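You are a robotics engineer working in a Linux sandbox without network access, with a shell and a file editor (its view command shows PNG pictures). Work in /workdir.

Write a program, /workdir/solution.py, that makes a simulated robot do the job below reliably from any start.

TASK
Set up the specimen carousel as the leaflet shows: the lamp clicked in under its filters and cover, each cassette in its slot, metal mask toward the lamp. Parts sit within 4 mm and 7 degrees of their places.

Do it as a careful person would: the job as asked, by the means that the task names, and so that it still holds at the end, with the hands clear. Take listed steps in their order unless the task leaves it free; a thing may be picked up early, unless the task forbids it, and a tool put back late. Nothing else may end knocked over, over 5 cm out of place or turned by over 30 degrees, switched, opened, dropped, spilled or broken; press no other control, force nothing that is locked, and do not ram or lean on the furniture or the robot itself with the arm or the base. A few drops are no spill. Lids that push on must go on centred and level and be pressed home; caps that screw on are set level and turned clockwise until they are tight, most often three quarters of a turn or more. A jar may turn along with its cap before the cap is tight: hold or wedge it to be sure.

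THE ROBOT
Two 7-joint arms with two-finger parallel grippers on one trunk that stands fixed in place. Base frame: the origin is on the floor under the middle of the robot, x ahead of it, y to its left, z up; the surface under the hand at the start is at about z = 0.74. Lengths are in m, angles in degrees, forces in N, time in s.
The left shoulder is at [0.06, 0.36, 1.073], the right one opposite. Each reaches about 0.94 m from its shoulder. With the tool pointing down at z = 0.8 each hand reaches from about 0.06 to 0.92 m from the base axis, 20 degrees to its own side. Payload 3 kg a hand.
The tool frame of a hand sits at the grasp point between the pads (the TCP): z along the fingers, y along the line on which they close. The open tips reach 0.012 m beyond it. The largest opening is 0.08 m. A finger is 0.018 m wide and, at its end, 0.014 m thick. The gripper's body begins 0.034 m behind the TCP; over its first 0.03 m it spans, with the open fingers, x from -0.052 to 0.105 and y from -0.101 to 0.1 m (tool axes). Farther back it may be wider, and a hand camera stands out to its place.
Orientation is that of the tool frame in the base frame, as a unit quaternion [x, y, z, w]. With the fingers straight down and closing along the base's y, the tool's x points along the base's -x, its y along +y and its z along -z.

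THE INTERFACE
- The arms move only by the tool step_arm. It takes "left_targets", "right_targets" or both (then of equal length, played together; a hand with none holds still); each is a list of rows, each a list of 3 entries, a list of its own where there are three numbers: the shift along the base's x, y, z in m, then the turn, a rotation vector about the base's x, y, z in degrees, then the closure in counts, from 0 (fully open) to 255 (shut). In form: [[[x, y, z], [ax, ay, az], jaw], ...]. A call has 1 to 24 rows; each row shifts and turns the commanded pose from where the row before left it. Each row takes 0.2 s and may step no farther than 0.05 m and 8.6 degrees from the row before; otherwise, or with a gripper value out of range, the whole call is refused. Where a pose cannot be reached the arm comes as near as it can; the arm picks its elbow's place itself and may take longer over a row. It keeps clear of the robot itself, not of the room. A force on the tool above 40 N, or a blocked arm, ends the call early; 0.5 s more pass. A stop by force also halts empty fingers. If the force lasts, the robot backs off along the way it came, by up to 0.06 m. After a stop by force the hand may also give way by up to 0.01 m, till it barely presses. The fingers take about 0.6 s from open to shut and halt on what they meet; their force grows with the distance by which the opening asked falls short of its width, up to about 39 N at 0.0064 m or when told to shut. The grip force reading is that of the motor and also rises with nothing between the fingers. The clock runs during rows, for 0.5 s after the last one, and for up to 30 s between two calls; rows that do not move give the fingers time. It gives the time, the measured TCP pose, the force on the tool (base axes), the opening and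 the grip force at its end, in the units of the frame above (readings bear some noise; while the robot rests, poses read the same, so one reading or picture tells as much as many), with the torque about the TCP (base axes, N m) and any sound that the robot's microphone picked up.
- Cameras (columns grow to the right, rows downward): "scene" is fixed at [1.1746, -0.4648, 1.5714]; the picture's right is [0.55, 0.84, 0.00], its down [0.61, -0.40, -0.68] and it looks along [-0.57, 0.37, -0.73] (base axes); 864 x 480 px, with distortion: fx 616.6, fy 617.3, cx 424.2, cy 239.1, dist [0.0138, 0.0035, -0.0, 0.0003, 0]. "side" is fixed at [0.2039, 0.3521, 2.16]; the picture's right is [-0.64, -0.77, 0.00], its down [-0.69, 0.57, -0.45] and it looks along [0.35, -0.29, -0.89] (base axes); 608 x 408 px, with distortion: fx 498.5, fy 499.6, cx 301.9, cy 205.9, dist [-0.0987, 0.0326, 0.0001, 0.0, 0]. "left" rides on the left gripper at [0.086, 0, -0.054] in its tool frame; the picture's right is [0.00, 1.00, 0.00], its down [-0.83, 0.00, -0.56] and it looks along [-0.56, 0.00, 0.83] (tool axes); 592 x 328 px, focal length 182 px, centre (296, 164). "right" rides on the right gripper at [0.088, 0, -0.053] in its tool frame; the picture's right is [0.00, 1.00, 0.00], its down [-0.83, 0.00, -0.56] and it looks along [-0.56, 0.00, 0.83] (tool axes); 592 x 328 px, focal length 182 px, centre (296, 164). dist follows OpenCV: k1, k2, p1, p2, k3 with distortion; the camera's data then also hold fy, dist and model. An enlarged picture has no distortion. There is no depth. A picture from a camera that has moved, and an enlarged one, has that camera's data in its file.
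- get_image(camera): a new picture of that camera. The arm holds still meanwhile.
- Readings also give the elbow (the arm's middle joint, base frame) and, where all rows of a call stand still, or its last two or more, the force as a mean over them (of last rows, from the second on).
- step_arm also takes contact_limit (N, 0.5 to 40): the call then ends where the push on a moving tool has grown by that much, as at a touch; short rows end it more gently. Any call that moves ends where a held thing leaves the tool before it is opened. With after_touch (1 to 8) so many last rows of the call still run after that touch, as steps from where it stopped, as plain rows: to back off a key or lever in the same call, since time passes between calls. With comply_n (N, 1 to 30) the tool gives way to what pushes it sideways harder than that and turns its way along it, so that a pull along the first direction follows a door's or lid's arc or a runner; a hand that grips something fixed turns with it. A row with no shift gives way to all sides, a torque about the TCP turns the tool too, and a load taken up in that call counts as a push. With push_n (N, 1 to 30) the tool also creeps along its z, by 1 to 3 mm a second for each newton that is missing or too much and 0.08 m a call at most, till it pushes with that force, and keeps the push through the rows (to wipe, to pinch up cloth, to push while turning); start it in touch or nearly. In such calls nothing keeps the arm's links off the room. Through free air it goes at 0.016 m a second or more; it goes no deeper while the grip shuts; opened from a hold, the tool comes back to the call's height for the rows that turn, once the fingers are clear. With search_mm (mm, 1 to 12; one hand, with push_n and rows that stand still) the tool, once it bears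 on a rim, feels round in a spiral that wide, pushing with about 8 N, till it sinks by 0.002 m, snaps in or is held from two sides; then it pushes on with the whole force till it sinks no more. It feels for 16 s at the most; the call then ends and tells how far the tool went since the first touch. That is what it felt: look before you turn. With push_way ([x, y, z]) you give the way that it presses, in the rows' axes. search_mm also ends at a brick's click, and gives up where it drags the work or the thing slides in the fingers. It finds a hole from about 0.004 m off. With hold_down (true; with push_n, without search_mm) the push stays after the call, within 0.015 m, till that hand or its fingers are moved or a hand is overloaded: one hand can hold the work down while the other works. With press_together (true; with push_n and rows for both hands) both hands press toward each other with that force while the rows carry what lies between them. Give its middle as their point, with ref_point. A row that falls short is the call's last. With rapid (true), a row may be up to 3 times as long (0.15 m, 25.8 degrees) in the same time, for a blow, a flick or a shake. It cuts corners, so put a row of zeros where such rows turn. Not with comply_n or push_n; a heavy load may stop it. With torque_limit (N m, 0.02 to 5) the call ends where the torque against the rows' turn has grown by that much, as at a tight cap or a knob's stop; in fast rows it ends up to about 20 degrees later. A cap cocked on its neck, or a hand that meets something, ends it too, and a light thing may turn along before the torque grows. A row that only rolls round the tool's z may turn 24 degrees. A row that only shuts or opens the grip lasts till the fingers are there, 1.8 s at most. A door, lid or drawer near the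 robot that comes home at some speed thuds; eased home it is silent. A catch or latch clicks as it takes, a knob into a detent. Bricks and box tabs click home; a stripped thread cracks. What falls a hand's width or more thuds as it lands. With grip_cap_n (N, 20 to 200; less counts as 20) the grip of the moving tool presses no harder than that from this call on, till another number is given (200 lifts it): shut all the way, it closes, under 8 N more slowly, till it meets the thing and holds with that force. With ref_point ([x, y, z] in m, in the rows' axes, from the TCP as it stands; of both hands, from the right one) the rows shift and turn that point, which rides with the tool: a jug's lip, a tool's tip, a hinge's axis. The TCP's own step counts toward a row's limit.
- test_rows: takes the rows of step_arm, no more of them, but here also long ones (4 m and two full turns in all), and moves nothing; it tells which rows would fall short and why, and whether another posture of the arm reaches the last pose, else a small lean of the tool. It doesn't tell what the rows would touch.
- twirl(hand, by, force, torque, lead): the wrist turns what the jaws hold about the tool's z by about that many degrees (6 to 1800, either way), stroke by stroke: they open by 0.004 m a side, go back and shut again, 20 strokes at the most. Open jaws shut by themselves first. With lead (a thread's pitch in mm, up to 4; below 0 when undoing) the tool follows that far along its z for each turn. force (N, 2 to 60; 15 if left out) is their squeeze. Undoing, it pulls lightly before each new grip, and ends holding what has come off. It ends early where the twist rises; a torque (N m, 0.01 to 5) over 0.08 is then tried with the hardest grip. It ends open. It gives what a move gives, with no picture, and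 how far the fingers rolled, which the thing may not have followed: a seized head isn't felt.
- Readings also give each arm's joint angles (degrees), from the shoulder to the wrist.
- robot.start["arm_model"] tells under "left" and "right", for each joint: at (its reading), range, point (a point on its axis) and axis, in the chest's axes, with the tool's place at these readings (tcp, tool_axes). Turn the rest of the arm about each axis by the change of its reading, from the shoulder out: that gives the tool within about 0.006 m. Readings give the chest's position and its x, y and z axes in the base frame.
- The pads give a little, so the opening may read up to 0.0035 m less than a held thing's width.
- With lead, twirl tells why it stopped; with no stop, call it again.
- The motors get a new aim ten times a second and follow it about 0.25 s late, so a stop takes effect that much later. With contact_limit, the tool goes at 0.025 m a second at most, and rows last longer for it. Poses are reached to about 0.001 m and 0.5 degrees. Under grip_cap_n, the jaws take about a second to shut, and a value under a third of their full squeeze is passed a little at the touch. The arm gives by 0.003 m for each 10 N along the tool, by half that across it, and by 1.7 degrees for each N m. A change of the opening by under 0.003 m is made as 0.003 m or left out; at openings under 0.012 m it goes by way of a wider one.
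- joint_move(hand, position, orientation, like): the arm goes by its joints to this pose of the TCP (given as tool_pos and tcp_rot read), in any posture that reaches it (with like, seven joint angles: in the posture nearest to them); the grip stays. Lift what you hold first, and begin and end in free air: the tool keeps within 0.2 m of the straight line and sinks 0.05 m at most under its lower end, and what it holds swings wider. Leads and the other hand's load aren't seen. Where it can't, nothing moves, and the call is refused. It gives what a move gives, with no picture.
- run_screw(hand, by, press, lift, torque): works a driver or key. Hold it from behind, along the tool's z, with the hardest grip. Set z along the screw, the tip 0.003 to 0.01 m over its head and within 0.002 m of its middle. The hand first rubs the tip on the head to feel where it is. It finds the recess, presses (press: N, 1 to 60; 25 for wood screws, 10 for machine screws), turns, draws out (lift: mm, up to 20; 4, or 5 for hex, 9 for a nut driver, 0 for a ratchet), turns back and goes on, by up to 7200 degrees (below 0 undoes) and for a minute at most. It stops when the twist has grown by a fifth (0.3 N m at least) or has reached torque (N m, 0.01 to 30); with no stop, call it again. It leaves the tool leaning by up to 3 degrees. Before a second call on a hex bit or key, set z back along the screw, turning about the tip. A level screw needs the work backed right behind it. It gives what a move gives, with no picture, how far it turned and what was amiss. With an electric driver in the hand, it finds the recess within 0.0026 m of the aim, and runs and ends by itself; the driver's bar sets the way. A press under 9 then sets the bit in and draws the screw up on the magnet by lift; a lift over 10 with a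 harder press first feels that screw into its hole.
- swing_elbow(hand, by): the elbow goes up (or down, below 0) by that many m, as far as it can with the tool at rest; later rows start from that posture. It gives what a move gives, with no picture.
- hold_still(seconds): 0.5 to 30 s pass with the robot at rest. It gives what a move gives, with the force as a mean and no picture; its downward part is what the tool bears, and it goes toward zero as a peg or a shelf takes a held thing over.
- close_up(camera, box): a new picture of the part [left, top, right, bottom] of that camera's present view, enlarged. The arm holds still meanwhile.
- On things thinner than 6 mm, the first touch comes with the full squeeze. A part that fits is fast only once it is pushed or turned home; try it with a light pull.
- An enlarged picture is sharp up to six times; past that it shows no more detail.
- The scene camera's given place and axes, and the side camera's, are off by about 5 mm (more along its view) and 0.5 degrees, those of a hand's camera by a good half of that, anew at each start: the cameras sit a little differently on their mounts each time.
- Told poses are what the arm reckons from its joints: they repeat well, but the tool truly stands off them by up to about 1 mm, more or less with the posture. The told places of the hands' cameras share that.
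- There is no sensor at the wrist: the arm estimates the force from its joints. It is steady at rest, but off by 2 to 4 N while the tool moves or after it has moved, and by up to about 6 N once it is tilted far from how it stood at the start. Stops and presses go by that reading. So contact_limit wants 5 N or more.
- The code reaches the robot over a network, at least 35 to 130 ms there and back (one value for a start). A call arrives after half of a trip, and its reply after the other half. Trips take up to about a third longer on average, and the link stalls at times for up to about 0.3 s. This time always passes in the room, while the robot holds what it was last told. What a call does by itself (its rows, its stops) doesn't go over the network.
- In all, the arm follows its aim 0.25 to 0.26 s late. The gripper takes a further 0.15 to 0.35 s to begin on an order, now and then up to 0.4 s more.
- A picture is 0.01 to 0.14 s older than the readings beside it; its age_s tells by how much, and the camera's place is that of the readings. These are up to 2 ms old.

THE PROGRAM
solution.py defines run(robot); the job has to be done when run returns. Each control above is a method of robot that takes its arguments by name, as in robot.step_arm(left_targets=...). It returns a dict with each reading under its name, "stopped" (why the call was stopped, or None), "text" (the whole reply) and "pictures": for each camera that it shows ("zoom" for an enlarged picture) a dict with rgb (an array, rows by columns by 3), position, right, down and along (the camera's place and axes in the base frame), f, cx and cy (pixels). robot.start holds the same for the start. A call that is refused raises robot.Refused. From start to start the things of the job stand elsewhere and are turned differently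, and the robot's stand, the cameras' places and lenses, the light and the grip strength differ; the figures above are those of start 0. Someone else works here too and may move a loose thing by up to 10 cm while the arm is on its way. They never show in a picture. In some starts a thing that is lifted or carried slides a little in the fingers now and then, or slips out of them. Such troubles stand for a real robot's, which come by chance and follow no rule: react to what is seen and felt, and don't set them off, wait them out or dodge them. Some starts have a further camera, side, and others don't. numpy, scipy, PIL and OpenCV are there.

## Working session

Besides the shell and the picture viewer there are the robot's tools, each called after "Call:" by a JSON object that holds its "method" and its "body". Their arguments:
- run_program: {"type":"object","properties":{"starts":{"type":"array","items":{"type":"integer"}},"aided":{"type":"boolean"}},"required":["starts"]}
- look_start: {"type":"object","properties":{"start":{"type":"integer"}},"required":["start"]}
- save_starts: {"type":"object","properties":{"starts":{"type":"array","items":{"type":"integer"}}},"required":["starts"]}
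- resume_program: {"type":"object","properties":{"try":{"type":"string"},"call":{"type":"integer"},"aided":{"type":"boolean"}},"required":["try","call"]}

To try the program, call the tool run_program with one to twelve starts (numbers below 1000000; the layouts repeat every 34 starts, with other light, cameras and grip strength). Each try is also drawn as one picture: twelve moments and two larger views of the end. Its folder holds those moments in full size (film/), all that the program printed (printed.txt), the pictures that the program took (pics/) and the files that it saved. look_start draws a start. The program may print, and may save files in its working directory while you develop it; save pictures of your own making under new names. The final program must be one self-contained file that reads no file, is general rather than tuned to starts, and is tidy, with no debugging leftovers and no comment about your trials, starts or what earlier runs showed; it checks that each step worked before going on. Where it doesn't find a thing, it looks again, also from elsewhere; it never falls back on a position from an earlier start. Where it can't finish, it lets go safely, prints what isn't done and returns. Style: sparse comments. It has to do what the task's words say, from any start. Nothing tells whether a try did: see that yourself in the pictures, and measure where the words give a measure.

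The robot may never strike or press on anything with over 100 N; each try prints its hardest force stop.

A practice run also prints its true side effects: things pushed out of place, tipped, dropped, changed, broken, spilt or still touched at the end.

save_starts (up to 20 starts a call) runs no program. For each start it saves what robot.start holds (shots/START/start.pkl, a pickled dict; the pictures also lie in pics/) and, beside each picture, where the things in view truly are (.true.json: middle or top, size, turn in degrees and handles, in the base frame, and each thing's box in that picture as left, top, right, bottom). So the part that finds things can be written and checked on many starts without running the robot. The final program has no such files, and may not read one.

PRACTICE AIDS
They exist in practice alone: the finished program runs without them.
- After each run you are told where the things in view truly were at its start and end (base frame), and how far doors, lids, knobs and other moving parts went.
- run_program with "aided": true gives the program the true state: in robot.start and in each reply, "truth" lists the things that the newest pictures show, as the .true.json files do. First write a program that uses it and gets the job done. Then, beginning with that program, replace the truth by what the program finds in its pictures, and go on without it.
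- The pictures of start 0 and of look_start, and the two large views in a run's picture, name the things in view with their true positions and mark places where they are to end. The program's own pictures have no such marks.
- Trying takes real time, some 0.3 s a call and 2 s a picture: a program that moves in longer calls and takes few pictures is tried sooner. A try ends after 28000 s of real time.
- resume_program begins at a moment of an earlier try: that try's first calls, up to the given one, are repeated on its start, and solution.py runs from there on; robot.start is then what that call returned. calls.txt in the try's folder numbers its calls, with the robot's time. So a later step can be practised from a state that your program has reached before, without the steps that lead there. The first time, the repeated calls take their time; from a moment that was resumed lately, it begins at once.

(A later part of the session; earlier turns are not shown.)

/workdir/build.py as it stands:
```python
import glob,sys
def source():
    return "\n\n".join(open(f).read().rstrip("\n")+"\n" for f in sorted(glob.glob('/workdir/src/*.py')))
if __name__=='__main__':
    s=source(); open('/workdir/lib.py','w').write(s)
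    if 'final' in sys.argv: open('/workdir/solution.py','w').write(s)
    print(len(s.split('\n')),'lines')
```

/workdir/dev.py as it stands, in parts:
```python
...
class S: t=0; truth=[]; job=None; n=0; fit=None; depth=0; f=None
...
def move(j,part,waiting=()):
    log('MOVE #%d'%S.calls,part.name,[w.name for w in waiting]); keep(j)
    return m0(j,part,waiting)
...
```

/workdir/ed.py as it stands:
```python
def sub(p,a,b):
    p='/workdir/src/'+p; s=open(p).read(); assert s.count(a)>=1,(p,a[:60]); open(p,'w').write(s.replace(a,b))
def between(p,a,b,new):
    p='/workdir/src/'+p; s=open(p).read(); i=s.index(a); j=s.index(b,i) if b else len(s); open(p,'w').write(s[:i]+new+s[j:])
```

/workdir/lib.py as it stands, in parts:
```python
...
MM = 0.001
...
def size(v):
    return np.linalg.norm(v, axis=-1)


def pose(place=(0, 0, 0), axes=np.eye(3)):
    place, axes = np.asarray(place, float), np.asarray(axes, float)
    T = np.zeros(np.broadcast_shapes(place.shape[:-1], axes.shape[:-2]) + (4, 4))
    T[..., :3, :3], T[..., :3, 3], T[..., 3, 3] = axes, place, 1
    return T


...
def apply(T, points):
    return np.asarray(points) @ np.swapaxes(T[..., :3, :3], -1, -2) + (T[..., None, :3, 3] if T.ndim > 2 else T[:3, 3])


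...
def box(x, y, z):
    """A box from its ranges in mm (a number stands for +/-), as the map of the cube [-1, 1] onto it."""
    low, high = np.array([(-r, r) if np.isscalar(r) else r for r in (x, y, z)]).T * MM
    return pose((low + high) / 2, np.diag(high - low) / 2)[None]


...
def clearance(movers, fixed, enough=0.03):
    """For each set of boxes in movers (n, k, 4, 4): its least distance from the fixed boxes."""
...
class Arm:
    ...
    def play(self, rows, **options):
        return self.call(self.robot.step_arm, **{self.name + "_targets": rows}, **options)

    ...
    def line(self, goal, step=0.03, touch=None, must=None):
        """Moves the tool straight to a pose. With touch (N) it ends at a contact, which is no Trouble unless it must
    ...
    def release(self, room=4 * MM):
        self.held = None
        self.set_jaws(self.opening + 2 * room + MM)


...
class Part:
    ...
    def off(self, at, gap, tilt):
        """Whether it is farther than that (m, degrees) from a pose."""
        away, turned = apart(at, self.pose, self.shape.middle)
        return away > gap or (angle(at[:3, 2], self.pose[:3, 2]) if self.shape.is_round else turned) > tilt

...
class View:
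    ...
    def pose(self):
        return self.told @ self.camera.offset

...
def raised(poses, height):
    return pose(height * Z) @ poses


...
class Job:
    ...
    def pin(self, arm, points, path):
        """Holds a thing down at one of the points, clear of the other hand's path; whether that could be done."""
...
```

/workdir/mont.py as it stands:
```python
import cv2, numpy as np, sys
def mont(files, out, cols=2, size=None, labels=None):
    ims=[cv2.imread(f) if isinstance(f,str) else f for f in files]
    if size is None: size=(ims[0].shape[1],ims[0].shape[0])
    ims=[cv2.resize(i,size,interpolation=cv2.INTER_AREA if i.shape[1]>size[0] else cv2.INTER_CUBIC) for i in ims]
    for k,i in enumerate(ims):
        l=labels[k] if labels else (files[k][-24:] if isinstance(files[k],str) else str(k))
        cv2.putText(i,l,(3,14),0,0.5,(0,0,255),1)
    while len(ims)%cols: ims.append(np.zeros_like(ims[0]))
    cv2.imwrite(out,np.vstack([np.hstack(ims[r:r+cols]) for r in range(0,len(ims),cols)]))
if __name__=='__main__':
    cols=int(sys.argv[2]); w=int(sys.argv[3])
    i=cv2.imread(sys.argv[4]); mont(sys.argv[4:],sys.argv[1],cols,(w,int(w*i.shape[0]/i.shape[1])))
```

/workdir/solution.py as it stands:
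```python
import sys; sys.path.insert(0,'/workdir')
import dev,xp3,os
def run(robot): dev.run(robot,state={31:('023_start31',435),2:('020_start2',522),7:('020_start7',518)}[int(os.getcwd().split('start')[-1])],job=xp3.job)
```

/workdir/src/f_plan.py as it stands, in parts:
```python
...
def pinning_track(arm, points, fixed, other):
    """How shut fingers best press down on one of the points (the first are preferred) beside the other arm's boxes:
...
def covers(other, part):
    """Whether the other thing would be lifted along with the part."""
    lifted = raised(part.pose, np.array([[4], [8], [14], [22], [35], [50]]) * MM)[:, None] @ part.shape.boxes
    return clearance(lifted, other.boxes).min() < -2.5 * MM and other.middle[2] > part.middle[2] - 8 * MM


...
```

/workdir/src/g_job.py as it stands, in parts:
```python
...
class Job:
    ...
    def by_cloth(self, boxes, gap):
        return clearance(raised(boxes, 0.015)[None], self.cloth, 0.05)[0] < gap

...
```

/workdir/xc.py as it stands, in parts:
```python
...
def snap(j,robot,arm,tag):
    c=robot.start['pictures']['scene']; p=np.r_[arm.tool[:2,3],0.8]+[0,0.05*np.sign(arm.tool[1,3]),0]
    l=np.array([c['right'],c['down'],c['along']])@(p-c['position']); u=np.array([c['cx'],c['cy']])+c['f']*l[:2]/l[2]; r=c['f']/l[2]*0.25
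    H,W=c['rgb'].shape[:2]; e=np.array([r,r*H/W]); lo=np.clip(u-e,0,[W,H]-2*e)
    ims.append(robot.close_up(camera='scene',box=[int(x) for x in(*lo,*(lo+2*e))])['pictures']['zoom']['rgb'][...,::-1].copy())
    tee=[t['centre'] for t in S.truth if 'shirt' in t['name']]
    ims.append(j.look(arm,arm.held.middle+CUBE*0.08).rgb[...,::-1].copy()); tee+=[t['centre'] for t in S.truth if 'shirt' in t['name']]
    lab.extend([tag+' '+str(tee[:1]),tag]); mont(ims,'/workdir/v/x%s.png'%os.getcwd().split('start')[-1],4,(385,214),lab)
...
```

View /workdir/v/x31.png

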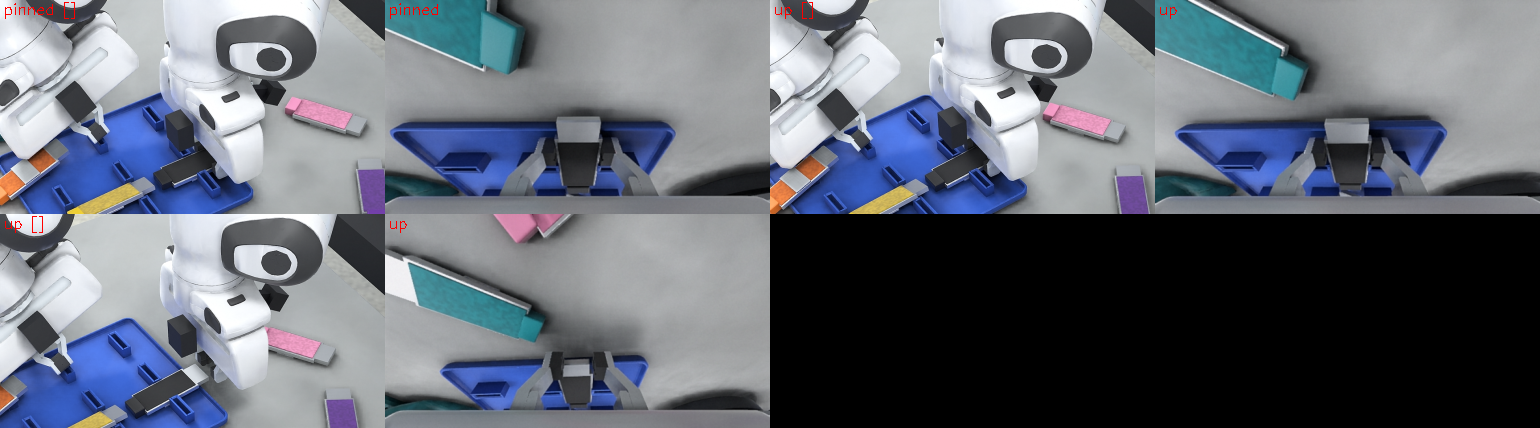

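```bash
cd /workdir
cat > xp3.py <<'E'
import dev
from dev import *
from xc import snap
def job(j,robot):
    y=next(p for p in j.cassettes if p.name.startswith('black'))
    def lift(j,arm):
        part=y
        pts=apply(j.rack.pose,np.array(list(itertools.product(np.arange(-105,106,10),np.arange(-112,113,10),[5])))*MM)
        pts=pts[clearance(pose(pts+2*MM*Z)[:,None]@box(11,11,(0,10)),j.rack.boxes,MM)>0]
        pts=pts[np.argsort(size(pts-(part.middle+j.rack.middle)/2))]
        path=pose(np.array([[0,0,0],[-0.05,0,0.01]]))@arm.tool
        print('pin',j.pin(arm.other,pts,path),arm.other.tool[:3,3]*1e3); snap(j,robot,arm,'pinned')
        way=-part.pose[:3,2]; axis=np.cross(way,Z)
        for k in range(7):
            ref=apply(part.pose,0.058*Z)-arm.tool[:3,3]
            rows=[[[0,0,0],(s*axis).tolist(),arm.jaw] for s in [4,4,-4,-4]*6]
            r=arm.play(rows,push_n=17,push_way=way.tolist(),ref_point=ref.tolist())
            b=[t['centre'] for t in S.truth if 'panel' in t['name']]
            snap(j,robot,arm,'w%d'%k) if k in(1,3,6) else robot.get_image(camera='left')
            print(k,arm.tool[:3,3]*1e3,arm.opening,r['stopped'],np.array(r['left_ft_force']),np.array(r['right_ft_force']),[t['centre'] for t in S.truth if 'panel' in t['name'] or 'tray' in t['name'] and t['centre'][1]<0])
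            if r['stopped'] or arm.tool[0,3]<0.515: break
        arm.release(); arm.other.line(raised(arm.other.tool,0.02)); raise Enough
    Job.lift_out=lift
    j.move(y)
E
```

```text
(no output)
```

Call:
{"method": "resume_program", "body": {"try": "023_start31", "call": 435, "aided": true}}

```text
start 31: the program ran to its end; ended at 640 s after 33 calls; force stops 0; side effects: none; picture: runs/030_start31/film.png
truly, at the start (base frame, m): specimen carousel middle [0.634, 0.087, 0.769], turned -5.0 degrees; panel cassette middle [0.598, -0.123, 0.754], turned 90.0 degrees; swatch cassette middle [0.641, -0.256, 0.753], turned -9.0 degrees; swatch cassette middle [0.604, -0.183, 0.766], turned -77.0 degrees; swatch cassette middle [0.72, -0.121, 0.757], turned 90.0 degrees; swatch cassette middle [0.742, -0.045, 0.756], turned 143.0 degrees; swatch cassette middle [0.788, -0.22, 0.761], turned -82.0 degrees; swatch cassette middle [0.812, -0.03, 0.754], turned -165.0 degrees; swatch cassette middle [0.625, -0.247, 0.764], turned 0.0 degrees; swatch cassette middle [0.475, -0.208, 0.746], turned 153.0 degrees; narrow filter middle [0.651, 0.305, 0.792], turned 45.0 degrees; wide filter middle [0.477, 0.329, 0.796], turned -120.0 degrees; lamp cover middle [0.744, 0.28, 0.759], turned 44.0 degrees; xenon lamp middle [0.715, 0.405, 0.791], turned -90.0 degrees; parts tray middle [0.685, -0.16, 0.75], turned -90.0 degrees; teal t-shirt middle [0.729, -0.396, 0.77], its own corners (two of the hem, then the upper outer ends) [[0.74, -0.428, 0.749], [0.747, -0.402, 0.741], [0.815, -0.338, 0.741], [0.629, -0.423, 0.742]], the middle of its top edge [0.712, -0.352, 0.742], 22% lying open
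truly, at the end (base frame, m): specimen carousel middle [0.712, 0.118, 0.769], turned -5.0 degrees; panel cassette middle [0.585, -0.128, 0.754], turned 96.0 degrees; swatch cassette middle [0.775, 0.076, 0.83], turned -125.0 degrees; swatch cassette middle [0.788, 0.127, 0.83], turned -85.0 degrees; swatch cassette middle [0.708, -0.114, 0.757], turned 96.0 degrees; swatch cassette middle [0.421, 0.03, 0.746], turned 150.0 degrees; swatch cassette middle [0.799, -0.203, 0.758], turned -74.0 degrees; swatch cassette middle [0.793, -0.008, 0.753], turned -177.0 degrees; swatch cassette middle [0.393, -0.119, 0.746], turned 34.0 degrees; swatch cassette middle [0.475, -0.208, 0.746], turned 153.0 degrees; narrow filter middle [0.713, 0.119, 0.829], turned 38.0 degrees; wide filter middle [0.713, 0.12, 0.831], turned 176.0 degrees; lamp cover middle [0.712, 0.12, 0.893], turned 31.0 degrees; parts tray middle [0.676, -0.156, 0.75], turned -84.0 degrees; teal t-shirt middle [0.728, -0.397, 0.77], its own corners (two of the hem, then the upper outer ends) [[0.74, -0.428, 0.748], [0.747, -0.402, 0.741], [0.814, -0.338, 0.741], [0.629, -0.423, 0.741]], the middle of its top edge [0.713, -0.353, 0.742], 22% lying open
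pin True [ 664.2 -250.1  763.2]
0 [ 561.5 -122.8  762.5] 0.0376 None [13.9 -4.9 -2.7] [-15.6   4.6  24.5] [[0.588, -0.121, 0.754], [0.677, -0.153, 0.75]]
1 [ 554.5 -123.4  763.4] 0.0376 None [14.  -3.5  0.1] [-16.2   5.7  25.8] [[0.585, -0.121, 0.754], [0.675, -0.152, 0.75]]
2 [ 547.7 -124.1  764.4] 0.0372 None [14.7 -8.2 -0.2] [-15.5   6.4  25.5] [[0.584, -0.121, 0.754], [0.674, -0.152, 0.75]]
3 [ 540.1 -125.   764.4] 0.0369 None [15.2 -8.8  0.8] [-16.3   7.1  24. ] [[0.582, -0.122, 0.754], [0.672, -0.151, 0.75]]
4 [ 527.9 -125.2  764.5] 0.0304 None [11.9 -7.2  2.8] [-14.2   5.2  23.8] [[0.582, -0.121, 0.754], [0.673, -0.151, 0.75]]
5 [ 514.7 -124.1  761.6] 0.0266 stopped in row 13 (left hand): the held thing left the tool; the commanded pose is now the measured one [ 0.7 -0.2  0. ] [-4.8 -0.9 22.4] [[0.585, -0.128, 0.754], [0.676, -0.156, 0.75]]
```

```bash
cd /workdir && mkdir -p attic && cp src/g_job.py attic/g_job_pin.py && cp src/f_plan.py attic/f_plan_pin.py
cat > e1.py <<'E'
from ed import *
between('g_job.py','    def pin(self, arm, points, path):','    def by_cloth(self, boxes, gap):','')
between('f_plan.py','def pinning_track(','def covers(','')
E
python3 e1.py; python3 build.py; for s in 21 30; do echo == $s; grep -E "inspect|pressed|!!|MOVE" runs/023_start$s/log.txt | cut -c1-150 | grep -v "^.......MOVE" | tail -22; done; echo; grep -E "!!" runs/023_start19/log.txt runs/023_start2[027]/log.txt runs/023_start33/log.txt | cut -c10-120
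```

```text
2181 lines
== 21
 216.1     pressed, to go [ 0.3 -0.2  0.1]
 219.4   29 inspect cover s0.25 q0.39/0.39 n89 moved 0.7 0.7 err [-0.  -0.4 -0.4] tilt 0.9/0 
 377.3     pressed, to go [ 0.4 -0.2  0. ]
 380.9   55 inspect green s0.63 q0.50/0.50 n203 moved 1.7 1.0 err [-1.2  0.1 -0.5] tilt 0.3/0 yaw -0.3 
 437.2     pressed, to go [ 0.5 -0.5 -0.3]
 441.3   65 inspect red s0.51 q0.42/0.42 n203 moved 1.4 1.2 err [ 0.2 -0.4 -0.1] tilt 0.5/0 yaw -0.1 
 502.1     pressed, to go [ 0.8 -0.3  0. ]
 506.5   75 inspect black s0.31 q0.56/0.56 n203 moved 0.8 1.1 err [ 0.3 -0.2 -0. ] tilt 0.3/0 yaw -0.1 
 631.1     pressed, to go [ 0.   0.1 -0.3]
 634.4   92 inspect orange s0.50 q0.42/0.42 n202 moved 0.1 1.2 err [-0.8 -0.9 -0.2] tilt 0.3/0 yaw -0.2 
 688.7     pressed, to go [-0.  -0.2 -0.2]
 692.5   102 inspect purple s0.54 q0.42/0.42 n202 moved 0.9 1.2 err [-0.7 -0.1 -0.1] tilt 0.4/0 yaw -0.7 
 756.9     pressed, to go [0.1 0.1 0.3]
 760.2   112 inspect yellow s0.49 q0.28/0.28 n201 moved 7.3 0.5 err [-0.1 -0.4  6.6] tilt 0.4/4 yaw -0.3 
 827.8     pressed, to go [ 1.   0.7 -0.2]
 832.0   123 inspect teal s0.61 q0.52/0.52 n203 moved 2.9 4.2 err [ 0.1 -0.6  0.3] tilt 3.4/3 yaw -0.1 
 883.0     pressed, to go [0.9 0.1 0.7]
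 887.0   133 inspect pink s0.30 q0.51/0.51 n202 moved 0.6 1.2 err [ 0.3 -0.7  1. ] tilt 0.3/0 yaw 0.5 
 948.1     pressed, to go [ 0.6 -0.2  0.1]
 951.7   143 inspect blue s0.54 q0.57/0.57 n203 moved 3.2 5.2 err [-0.7 -0.3  0.3] tilt 4.3/4 yaw -0.2 
 965.8   145 inspect blue s0.46 q0.54/0.54 n203 moved 1.2 1.3 err [ 0.3 -0.4  0.1] tilt 0.3/0 yaw -0.2 
 968.5 !! The carousel is set up.
== 30
 423.6     pressed, to go [ 0.7 -0.3 -0.4]
 427.9   66 inspect red s0.49 q0.48/0.48 n202 moved 1.0 1.0 err [ 0.3  0.4 -0.4] tilt 0.2/0 yaw -0.6 
 489.8     pressed, to go [0.3 0.1 0.2]
 492.9   77 inspect black s0.25 q0.40/0.40 n201 moved 2.3 1.2 err [0.8 0.8 0.6] tilt 1.8/3 yaw -1.4 
 504.8   79 inspect black s0.28 q0.54/0.54 n201 moved 1.6 0.9 err [ 0.2  0.1 -0.1] tilt 0.1/0 yaw -0.0 
 566.4     pressed, to go [-0.2  1.1  0.1]
 570.7   89 inspect orange s0.44 q0.37/0.37 n202 moved 1.0 1.4 err [-0.2 -0.   0.3] tilt 0.3/0 yaw -0.5 
 620.6     pressed, to go [ 0.5 -0.  -0.3]
 624.2   99 inspect purple s0.63 q0.55/0.55 n202 moved 0.6 1.1 err [ 0.5 -0.4 -0.9] tilt 0.3/0 yaw -0.7 
 647.3 !! the yellow cassette slipped out of the right hand
 731.5     pressed, to go [-0.1 -0.1  0.1]
 734.8   114 inspect yellow s0.65 q0.43/0.43 n202 moved 3.4 2.2 err [-0.2  1.1 -2.2] tilt 1.2/3 yaw -0.7 
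 747.7   116 inspect yellow s0.67 q0.59/0.59 n202 moved 0.5 1.3 err [-0.   1.1 -0.2] tilt 0.2/0 yaw -0.5 
 792.5 !! the carousel isn't where it was
 808.3     pressed, to go [ 0.4  0.2 -0.2]
 811.9   127 inspect teal s0.49 q0.53/0.53 n201 moved 0.7 1.1 err [0.2 0.5 0.1] tilt 0.3/0 yaw -0.3 
 819.3 !! the pink cassette isn't where it was
 886.5     pressed, to go [ 0.5  0.5 -0.1]
 890.8   139 inspect pink s0.30 q0.59/0.59 n202 moved 1.1 1.0 err [0.2 0.5 0.1] tilt 0.2/0 yaw -0.2 
 943.5     pressed, to go [-0.5 -0.1  0.1]
 946.8   149 inspect blue s0.48 q0.51/0.51 n202 moved 0.7 0.8 err [-0.3  0.7  0.2] tilt 0.1/0 yaw -0.3 
 949.8 !! The carousel is set up.

start19/log.txt: 119.3 !! the lamp didn't go in
start19/log.txt: 145.1 !! the lamp didn't go home
start19/log.txt: 154.1 !! the lamp didn't go in
start19/log.txt: 179.9 !! the lamp didn't go home
start19/log.txt: 188.7 !! the lamp didn't go in
start19/log.txt: 214.9 !! the lamp didn't go home
start19/log.txt: 223.9 !! the lamp didn't go in
start19/log.txt: 243.9 !! the lamp didn't go home
start19/log.txt: 384.6 !! the black cassette isn't where it was
start19/log.txt:1021.1 !! the narrow filter didn't go in
start19/log.txt:1101.3 !! The carousel is set up.
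start20/log.txt: 683.8 !! the black cassette doesn't come free
start20/log.txt: 821.8 !! the black cassette slipped out of the left hand
start20/log.txt:1318.3 !! The carousel is set up.
start22/log.txt: 497.8 !! the black cassette wasn't found
start22/log.txt: 649.3 !! the fingers missed the yellow cassette
start22/log.txt:1131.2 !! the blue cassette isn't where it was
start22/log.txt:1228.3 !! The carousel is set up.
start27/log.txt: 232.8 !! the green cassette slipped out of the right hand
start27/log.txt: 885.2 !! the teal cassette slipped out of the right hand
start27/log.txt: 945.1 !! the teal cassette slipped out of the left hand
start27/log.txt:1203.9 !! The carousel is set up.
start33/log.txt: 328.5 !! the red cassette slipped out of the right hand
start33/log.txt: 792.9 !! the teal cassette didn't go in
start33/log.txt: 928.3 !! The carousel is set up.
```

```bash
cd /workdir && sed -n '2,32p' runs/023_start19/log.txt | cut -c1-215; grep -n -A22 "MOVE.*lamp \[\]" runs/023_start19/log.txt | tail -22 | cut -c1-215
```

```text
  65.1 cams [(array([ 2.7,  2.6,  2.7,  0. ,  0.1, -0.1]), array([100.8,  99.8,  99.5])), (array([-0.3, -0.8, -4. ,  0.2,  0.1,  0. ]), array([102.5,  99. ,  98.6]))]
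  65.1 MOVE #81 lamp []
  98.3   2 sight lamp s0.68 q0.56/0.56 n101 moved 1.2 0.4 err [-1.4 -0.9  0.3] tilt 0.3/0 
  98.3   close_on #85 left lamp cost 0.0 w 16 open 28 tip [ 0.  0. 78.] z [  0.   0. -10.]
 101.5   3 sight lamp s0.75 q0.59/0.53 n204 moved 0.6 0.6 err [-1.  -0.5  0.1] tilt 0.7/0 
 105.6     grasp left 14.9/15.5 True
 108.5   4 sight_load lamp s0.52 q0.36/0.36 n85 moved 1.8 3.0 err [-1.7 -2.1  7.7] tilt 2.4/0 
 110.9   5 sight_load lamp s0.33 q0.29/0.29 n88 moved 1.1 1.2 err [-3.1 -1.6  7.2] tilt 1.2/2 
 110.9     line_up [ -1.1  -0.8 -44. ] 1.3 deg carousel s0.13 q0.62/0.62 n378 0.0002
 114.1   6 sight_load lamp s0.33 q0.29/0.29 n87 moved 1.4 0.5 err [-2.6 -0.7  8.4] tilt 0.5/4 
 114.1     line_up [ -0.5  -0.2 -22.1] 0.7 deg carousel s0.13 q0.60/0.60 n367 0.0003
 115.1   7 sight_load lamp s0.33 q0.30/0.30 n86 moved 0.4 0.7 err [-3.5 -0.8  8.1] tilt 0.9/4 
 115.1     line_up [ -0.2  -0.  -21.8] 0.9 deg carousel s0.13 q0.62/0.62 n369 0.0002
 118.1    #102 step_arm stopped in row 8 (left hand): the force on the tool changed by as much as was asked; the c [] [array([-2.7, -1.5,  2. ])]
 118.1     pressed, to go [ 2.4 -2.4 22. ]
 119.3 !! the lamp didn't go in
 119.3 MOVE #103 lamp []
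 119.3   8 sight_load lamp s0.36 q0.33/0.33 n87 moved 1.5 1.8 err [-4.4 -1.5  7.1] tilt 1.5/4 
 119.3     line_up [ -2.    2.4 -42.9] 1.4 deg carousel s0.13 q0.63/0.63 n380 0.0002
 122.1   9 sight_load lamp s0.35 q0.31/0.31 n92 moved 1.4 1.0 err [-2.6 -0.7  8.1] tilt 1.2/4 
 122.1     line_up [ -0.1   0.  -21.8] 1.2 deg carousel s0.13 q0.59/0.59 n370 0.0002
 123.1   10 sight_load lamp s0.34 q0.31/0.31 n88 moved 0.9 1.3 err [-3.6 -0.4  7.4] tilt 1.5/4 
 123.1     line_up [ -0.   -0.  -21.2] 1.6 deg carousel s0.13 q0.61/0.61 n370 0.0002
 126.1    #111 step_arm stopped in row 8 (left hand): the force on the tool changed by as much as was asked; the c [] [array([-1.5, -0.6,  0.6])]
 143.2     pressed, to go [ 1.4 -1.7 21.5]
 145.1 !! the lamp didn't go home
 145.1 MOVE #114 lamp []
 146.2   11 sight_load lamp s0.34 q0.34/0.34 n94 moved 1.5 1.8 err [-3.4 -1.   7.6] tilt 1.7/3 
 146.2     line_up [ -0.1  -0.2 -44.5] 1.8 deg carousel s0.13 q0.63/0.63 n380 0.0001
 148.7   12 sight_load lamp s0.36 q0.38/0.38 n95 moved 0.7 0.3 err [-3.1 -1.4  7.1] tilt 0.3/3 
 148.7     line_up [ -0.1   0.3 -21.8] 0.4 deg carousel s0.13 q0.61/0.61 n368 0.0004
314- 965.4   144 sight lamp s0.68 q0.65/0.65 n104 moved 1.3 1.1 err [-0.9  0.6  1.2] tilt 0.7/0 
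315- 965.4   close_on #780 left lamp cost 0.0 w 16 open 27 tip [ 0.  0. 78.] z [  0.   0. -10.]
316- 968.5   145 sight lamp s0.78 q0.69/0.64 n208 moved 0.2 0.2 err [-0.9  0.8  1.2] tilt 0.9/0 
317- 972.5     grasp left 14.4/15.5 True
318- 975.4   146 sight_load lamp s0.67 q0.46/0.46 n87 moved 0.4 0.3 err [-0.5  0.8  1.1] tilt 1.0/0 
319- 979.8   147 sight_load lamp s0.37 q0.60/0.60 n88 moved 0.1 0.2 err [-0.6  0.3  1.1] tilt 0.3/1 
320- 979.8     line_up [  0.    0.1 -44.4] 0.3 deg carousel s0.47 q0.44/0.44 n246 0.0007
321- 982.3   148 sight_load lamp s0.37 q0.58/0.58 n87 moved 0.2 0.1 err [-1.2  0.4  1.1] tilt 0.5/0 
322- 982.3     line_up [  0.3  -0.5 -21.4] 0.5 deg carousel s0.44 q0.44/0.44 n240 0.0007
323- 983.3   149 sight_load lamp s0.37 q0.56/0.56 n87 moved 0.2 0.2 err [-1.2  0.4  0.6] tilt 0.2/1 
324- 983.3     line_up [  0.8  -0.2 -19. ] 0.3 deg carousel s0.47 q0.43/0.43 n240 0.0006
325- 987.8    #798 step_arm stopped in row 15 (left hand): the force on the tool changed by as much as was asked; the  ['heard: snap'] [array([-2.5,  2.9,  0.7])]
326- 987.8     pressed, to go [ 0.8  1.  -0. ]
327- 991.4   150 inspect lamp s0.23 q0.62/0.62 n86 moved 2.2 2.9 err [-1.8  0.2  2.4] tilt 3.0/0 
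328- 991.4 MOVE #802 narrow filter []
329- 995.3   151 sight narrow s0.43 q0.43/0.43 n184 moved 2.4 2.4 err [-1.2 -0.2  2.2] tilt 1.1/0 
330- 995.3   close_on #806 left narrow filter cost 0.0 w 32 open 44 tip [ 0.  0. 81.] z [  0.   0. -10.]
331- 998.1   152 sight narrow s0.63 q0.46/0.46 n368 moved 0.2 0.0 err [-1.2 -0.3  2. ] tilt 1.1/0 
332-1002.4     grasp left 31.4/31.8 True
333-1005.2   153 sight_load narrow s0.62 q0.59/0.59 n174 moved 1.1 1.1 err [-0.7  0.9  1.1] tilt 0.3/0 
334-1009.7   154 sight_load narrow s0.59 q0.29/0.29 n177 moved 2.8 4.7 err [-1.3  1.3  6.3] tilt 4.9/2 
335-1009.7     line_up [  -0.7    1.2 -120.4] 4.9 deg carousel s0.24 q0.49/0.49 n236 0.0004
```

```bash
cd /workdir; wc -l src/*.py; cat solution.py
```

```text
   151 src/a_geometry.py
   265 src/b_arm.py
   343 src/c_shapes.py
   125 src/d_camera.py
   290 src/e_vision.py
   246 src/f_plan.py
   748 src/g_job.py
  2168 total
import sys; sys.path.insert(0,'/workdir')
import dev,xp3,os
def run(robot): dev.run(robot,state={31:('023_start31',435),2:('020_start2',522),7:('020_start7',518)}[int(os.getcwd().split('start')[-1])],job=xp3.job)
```

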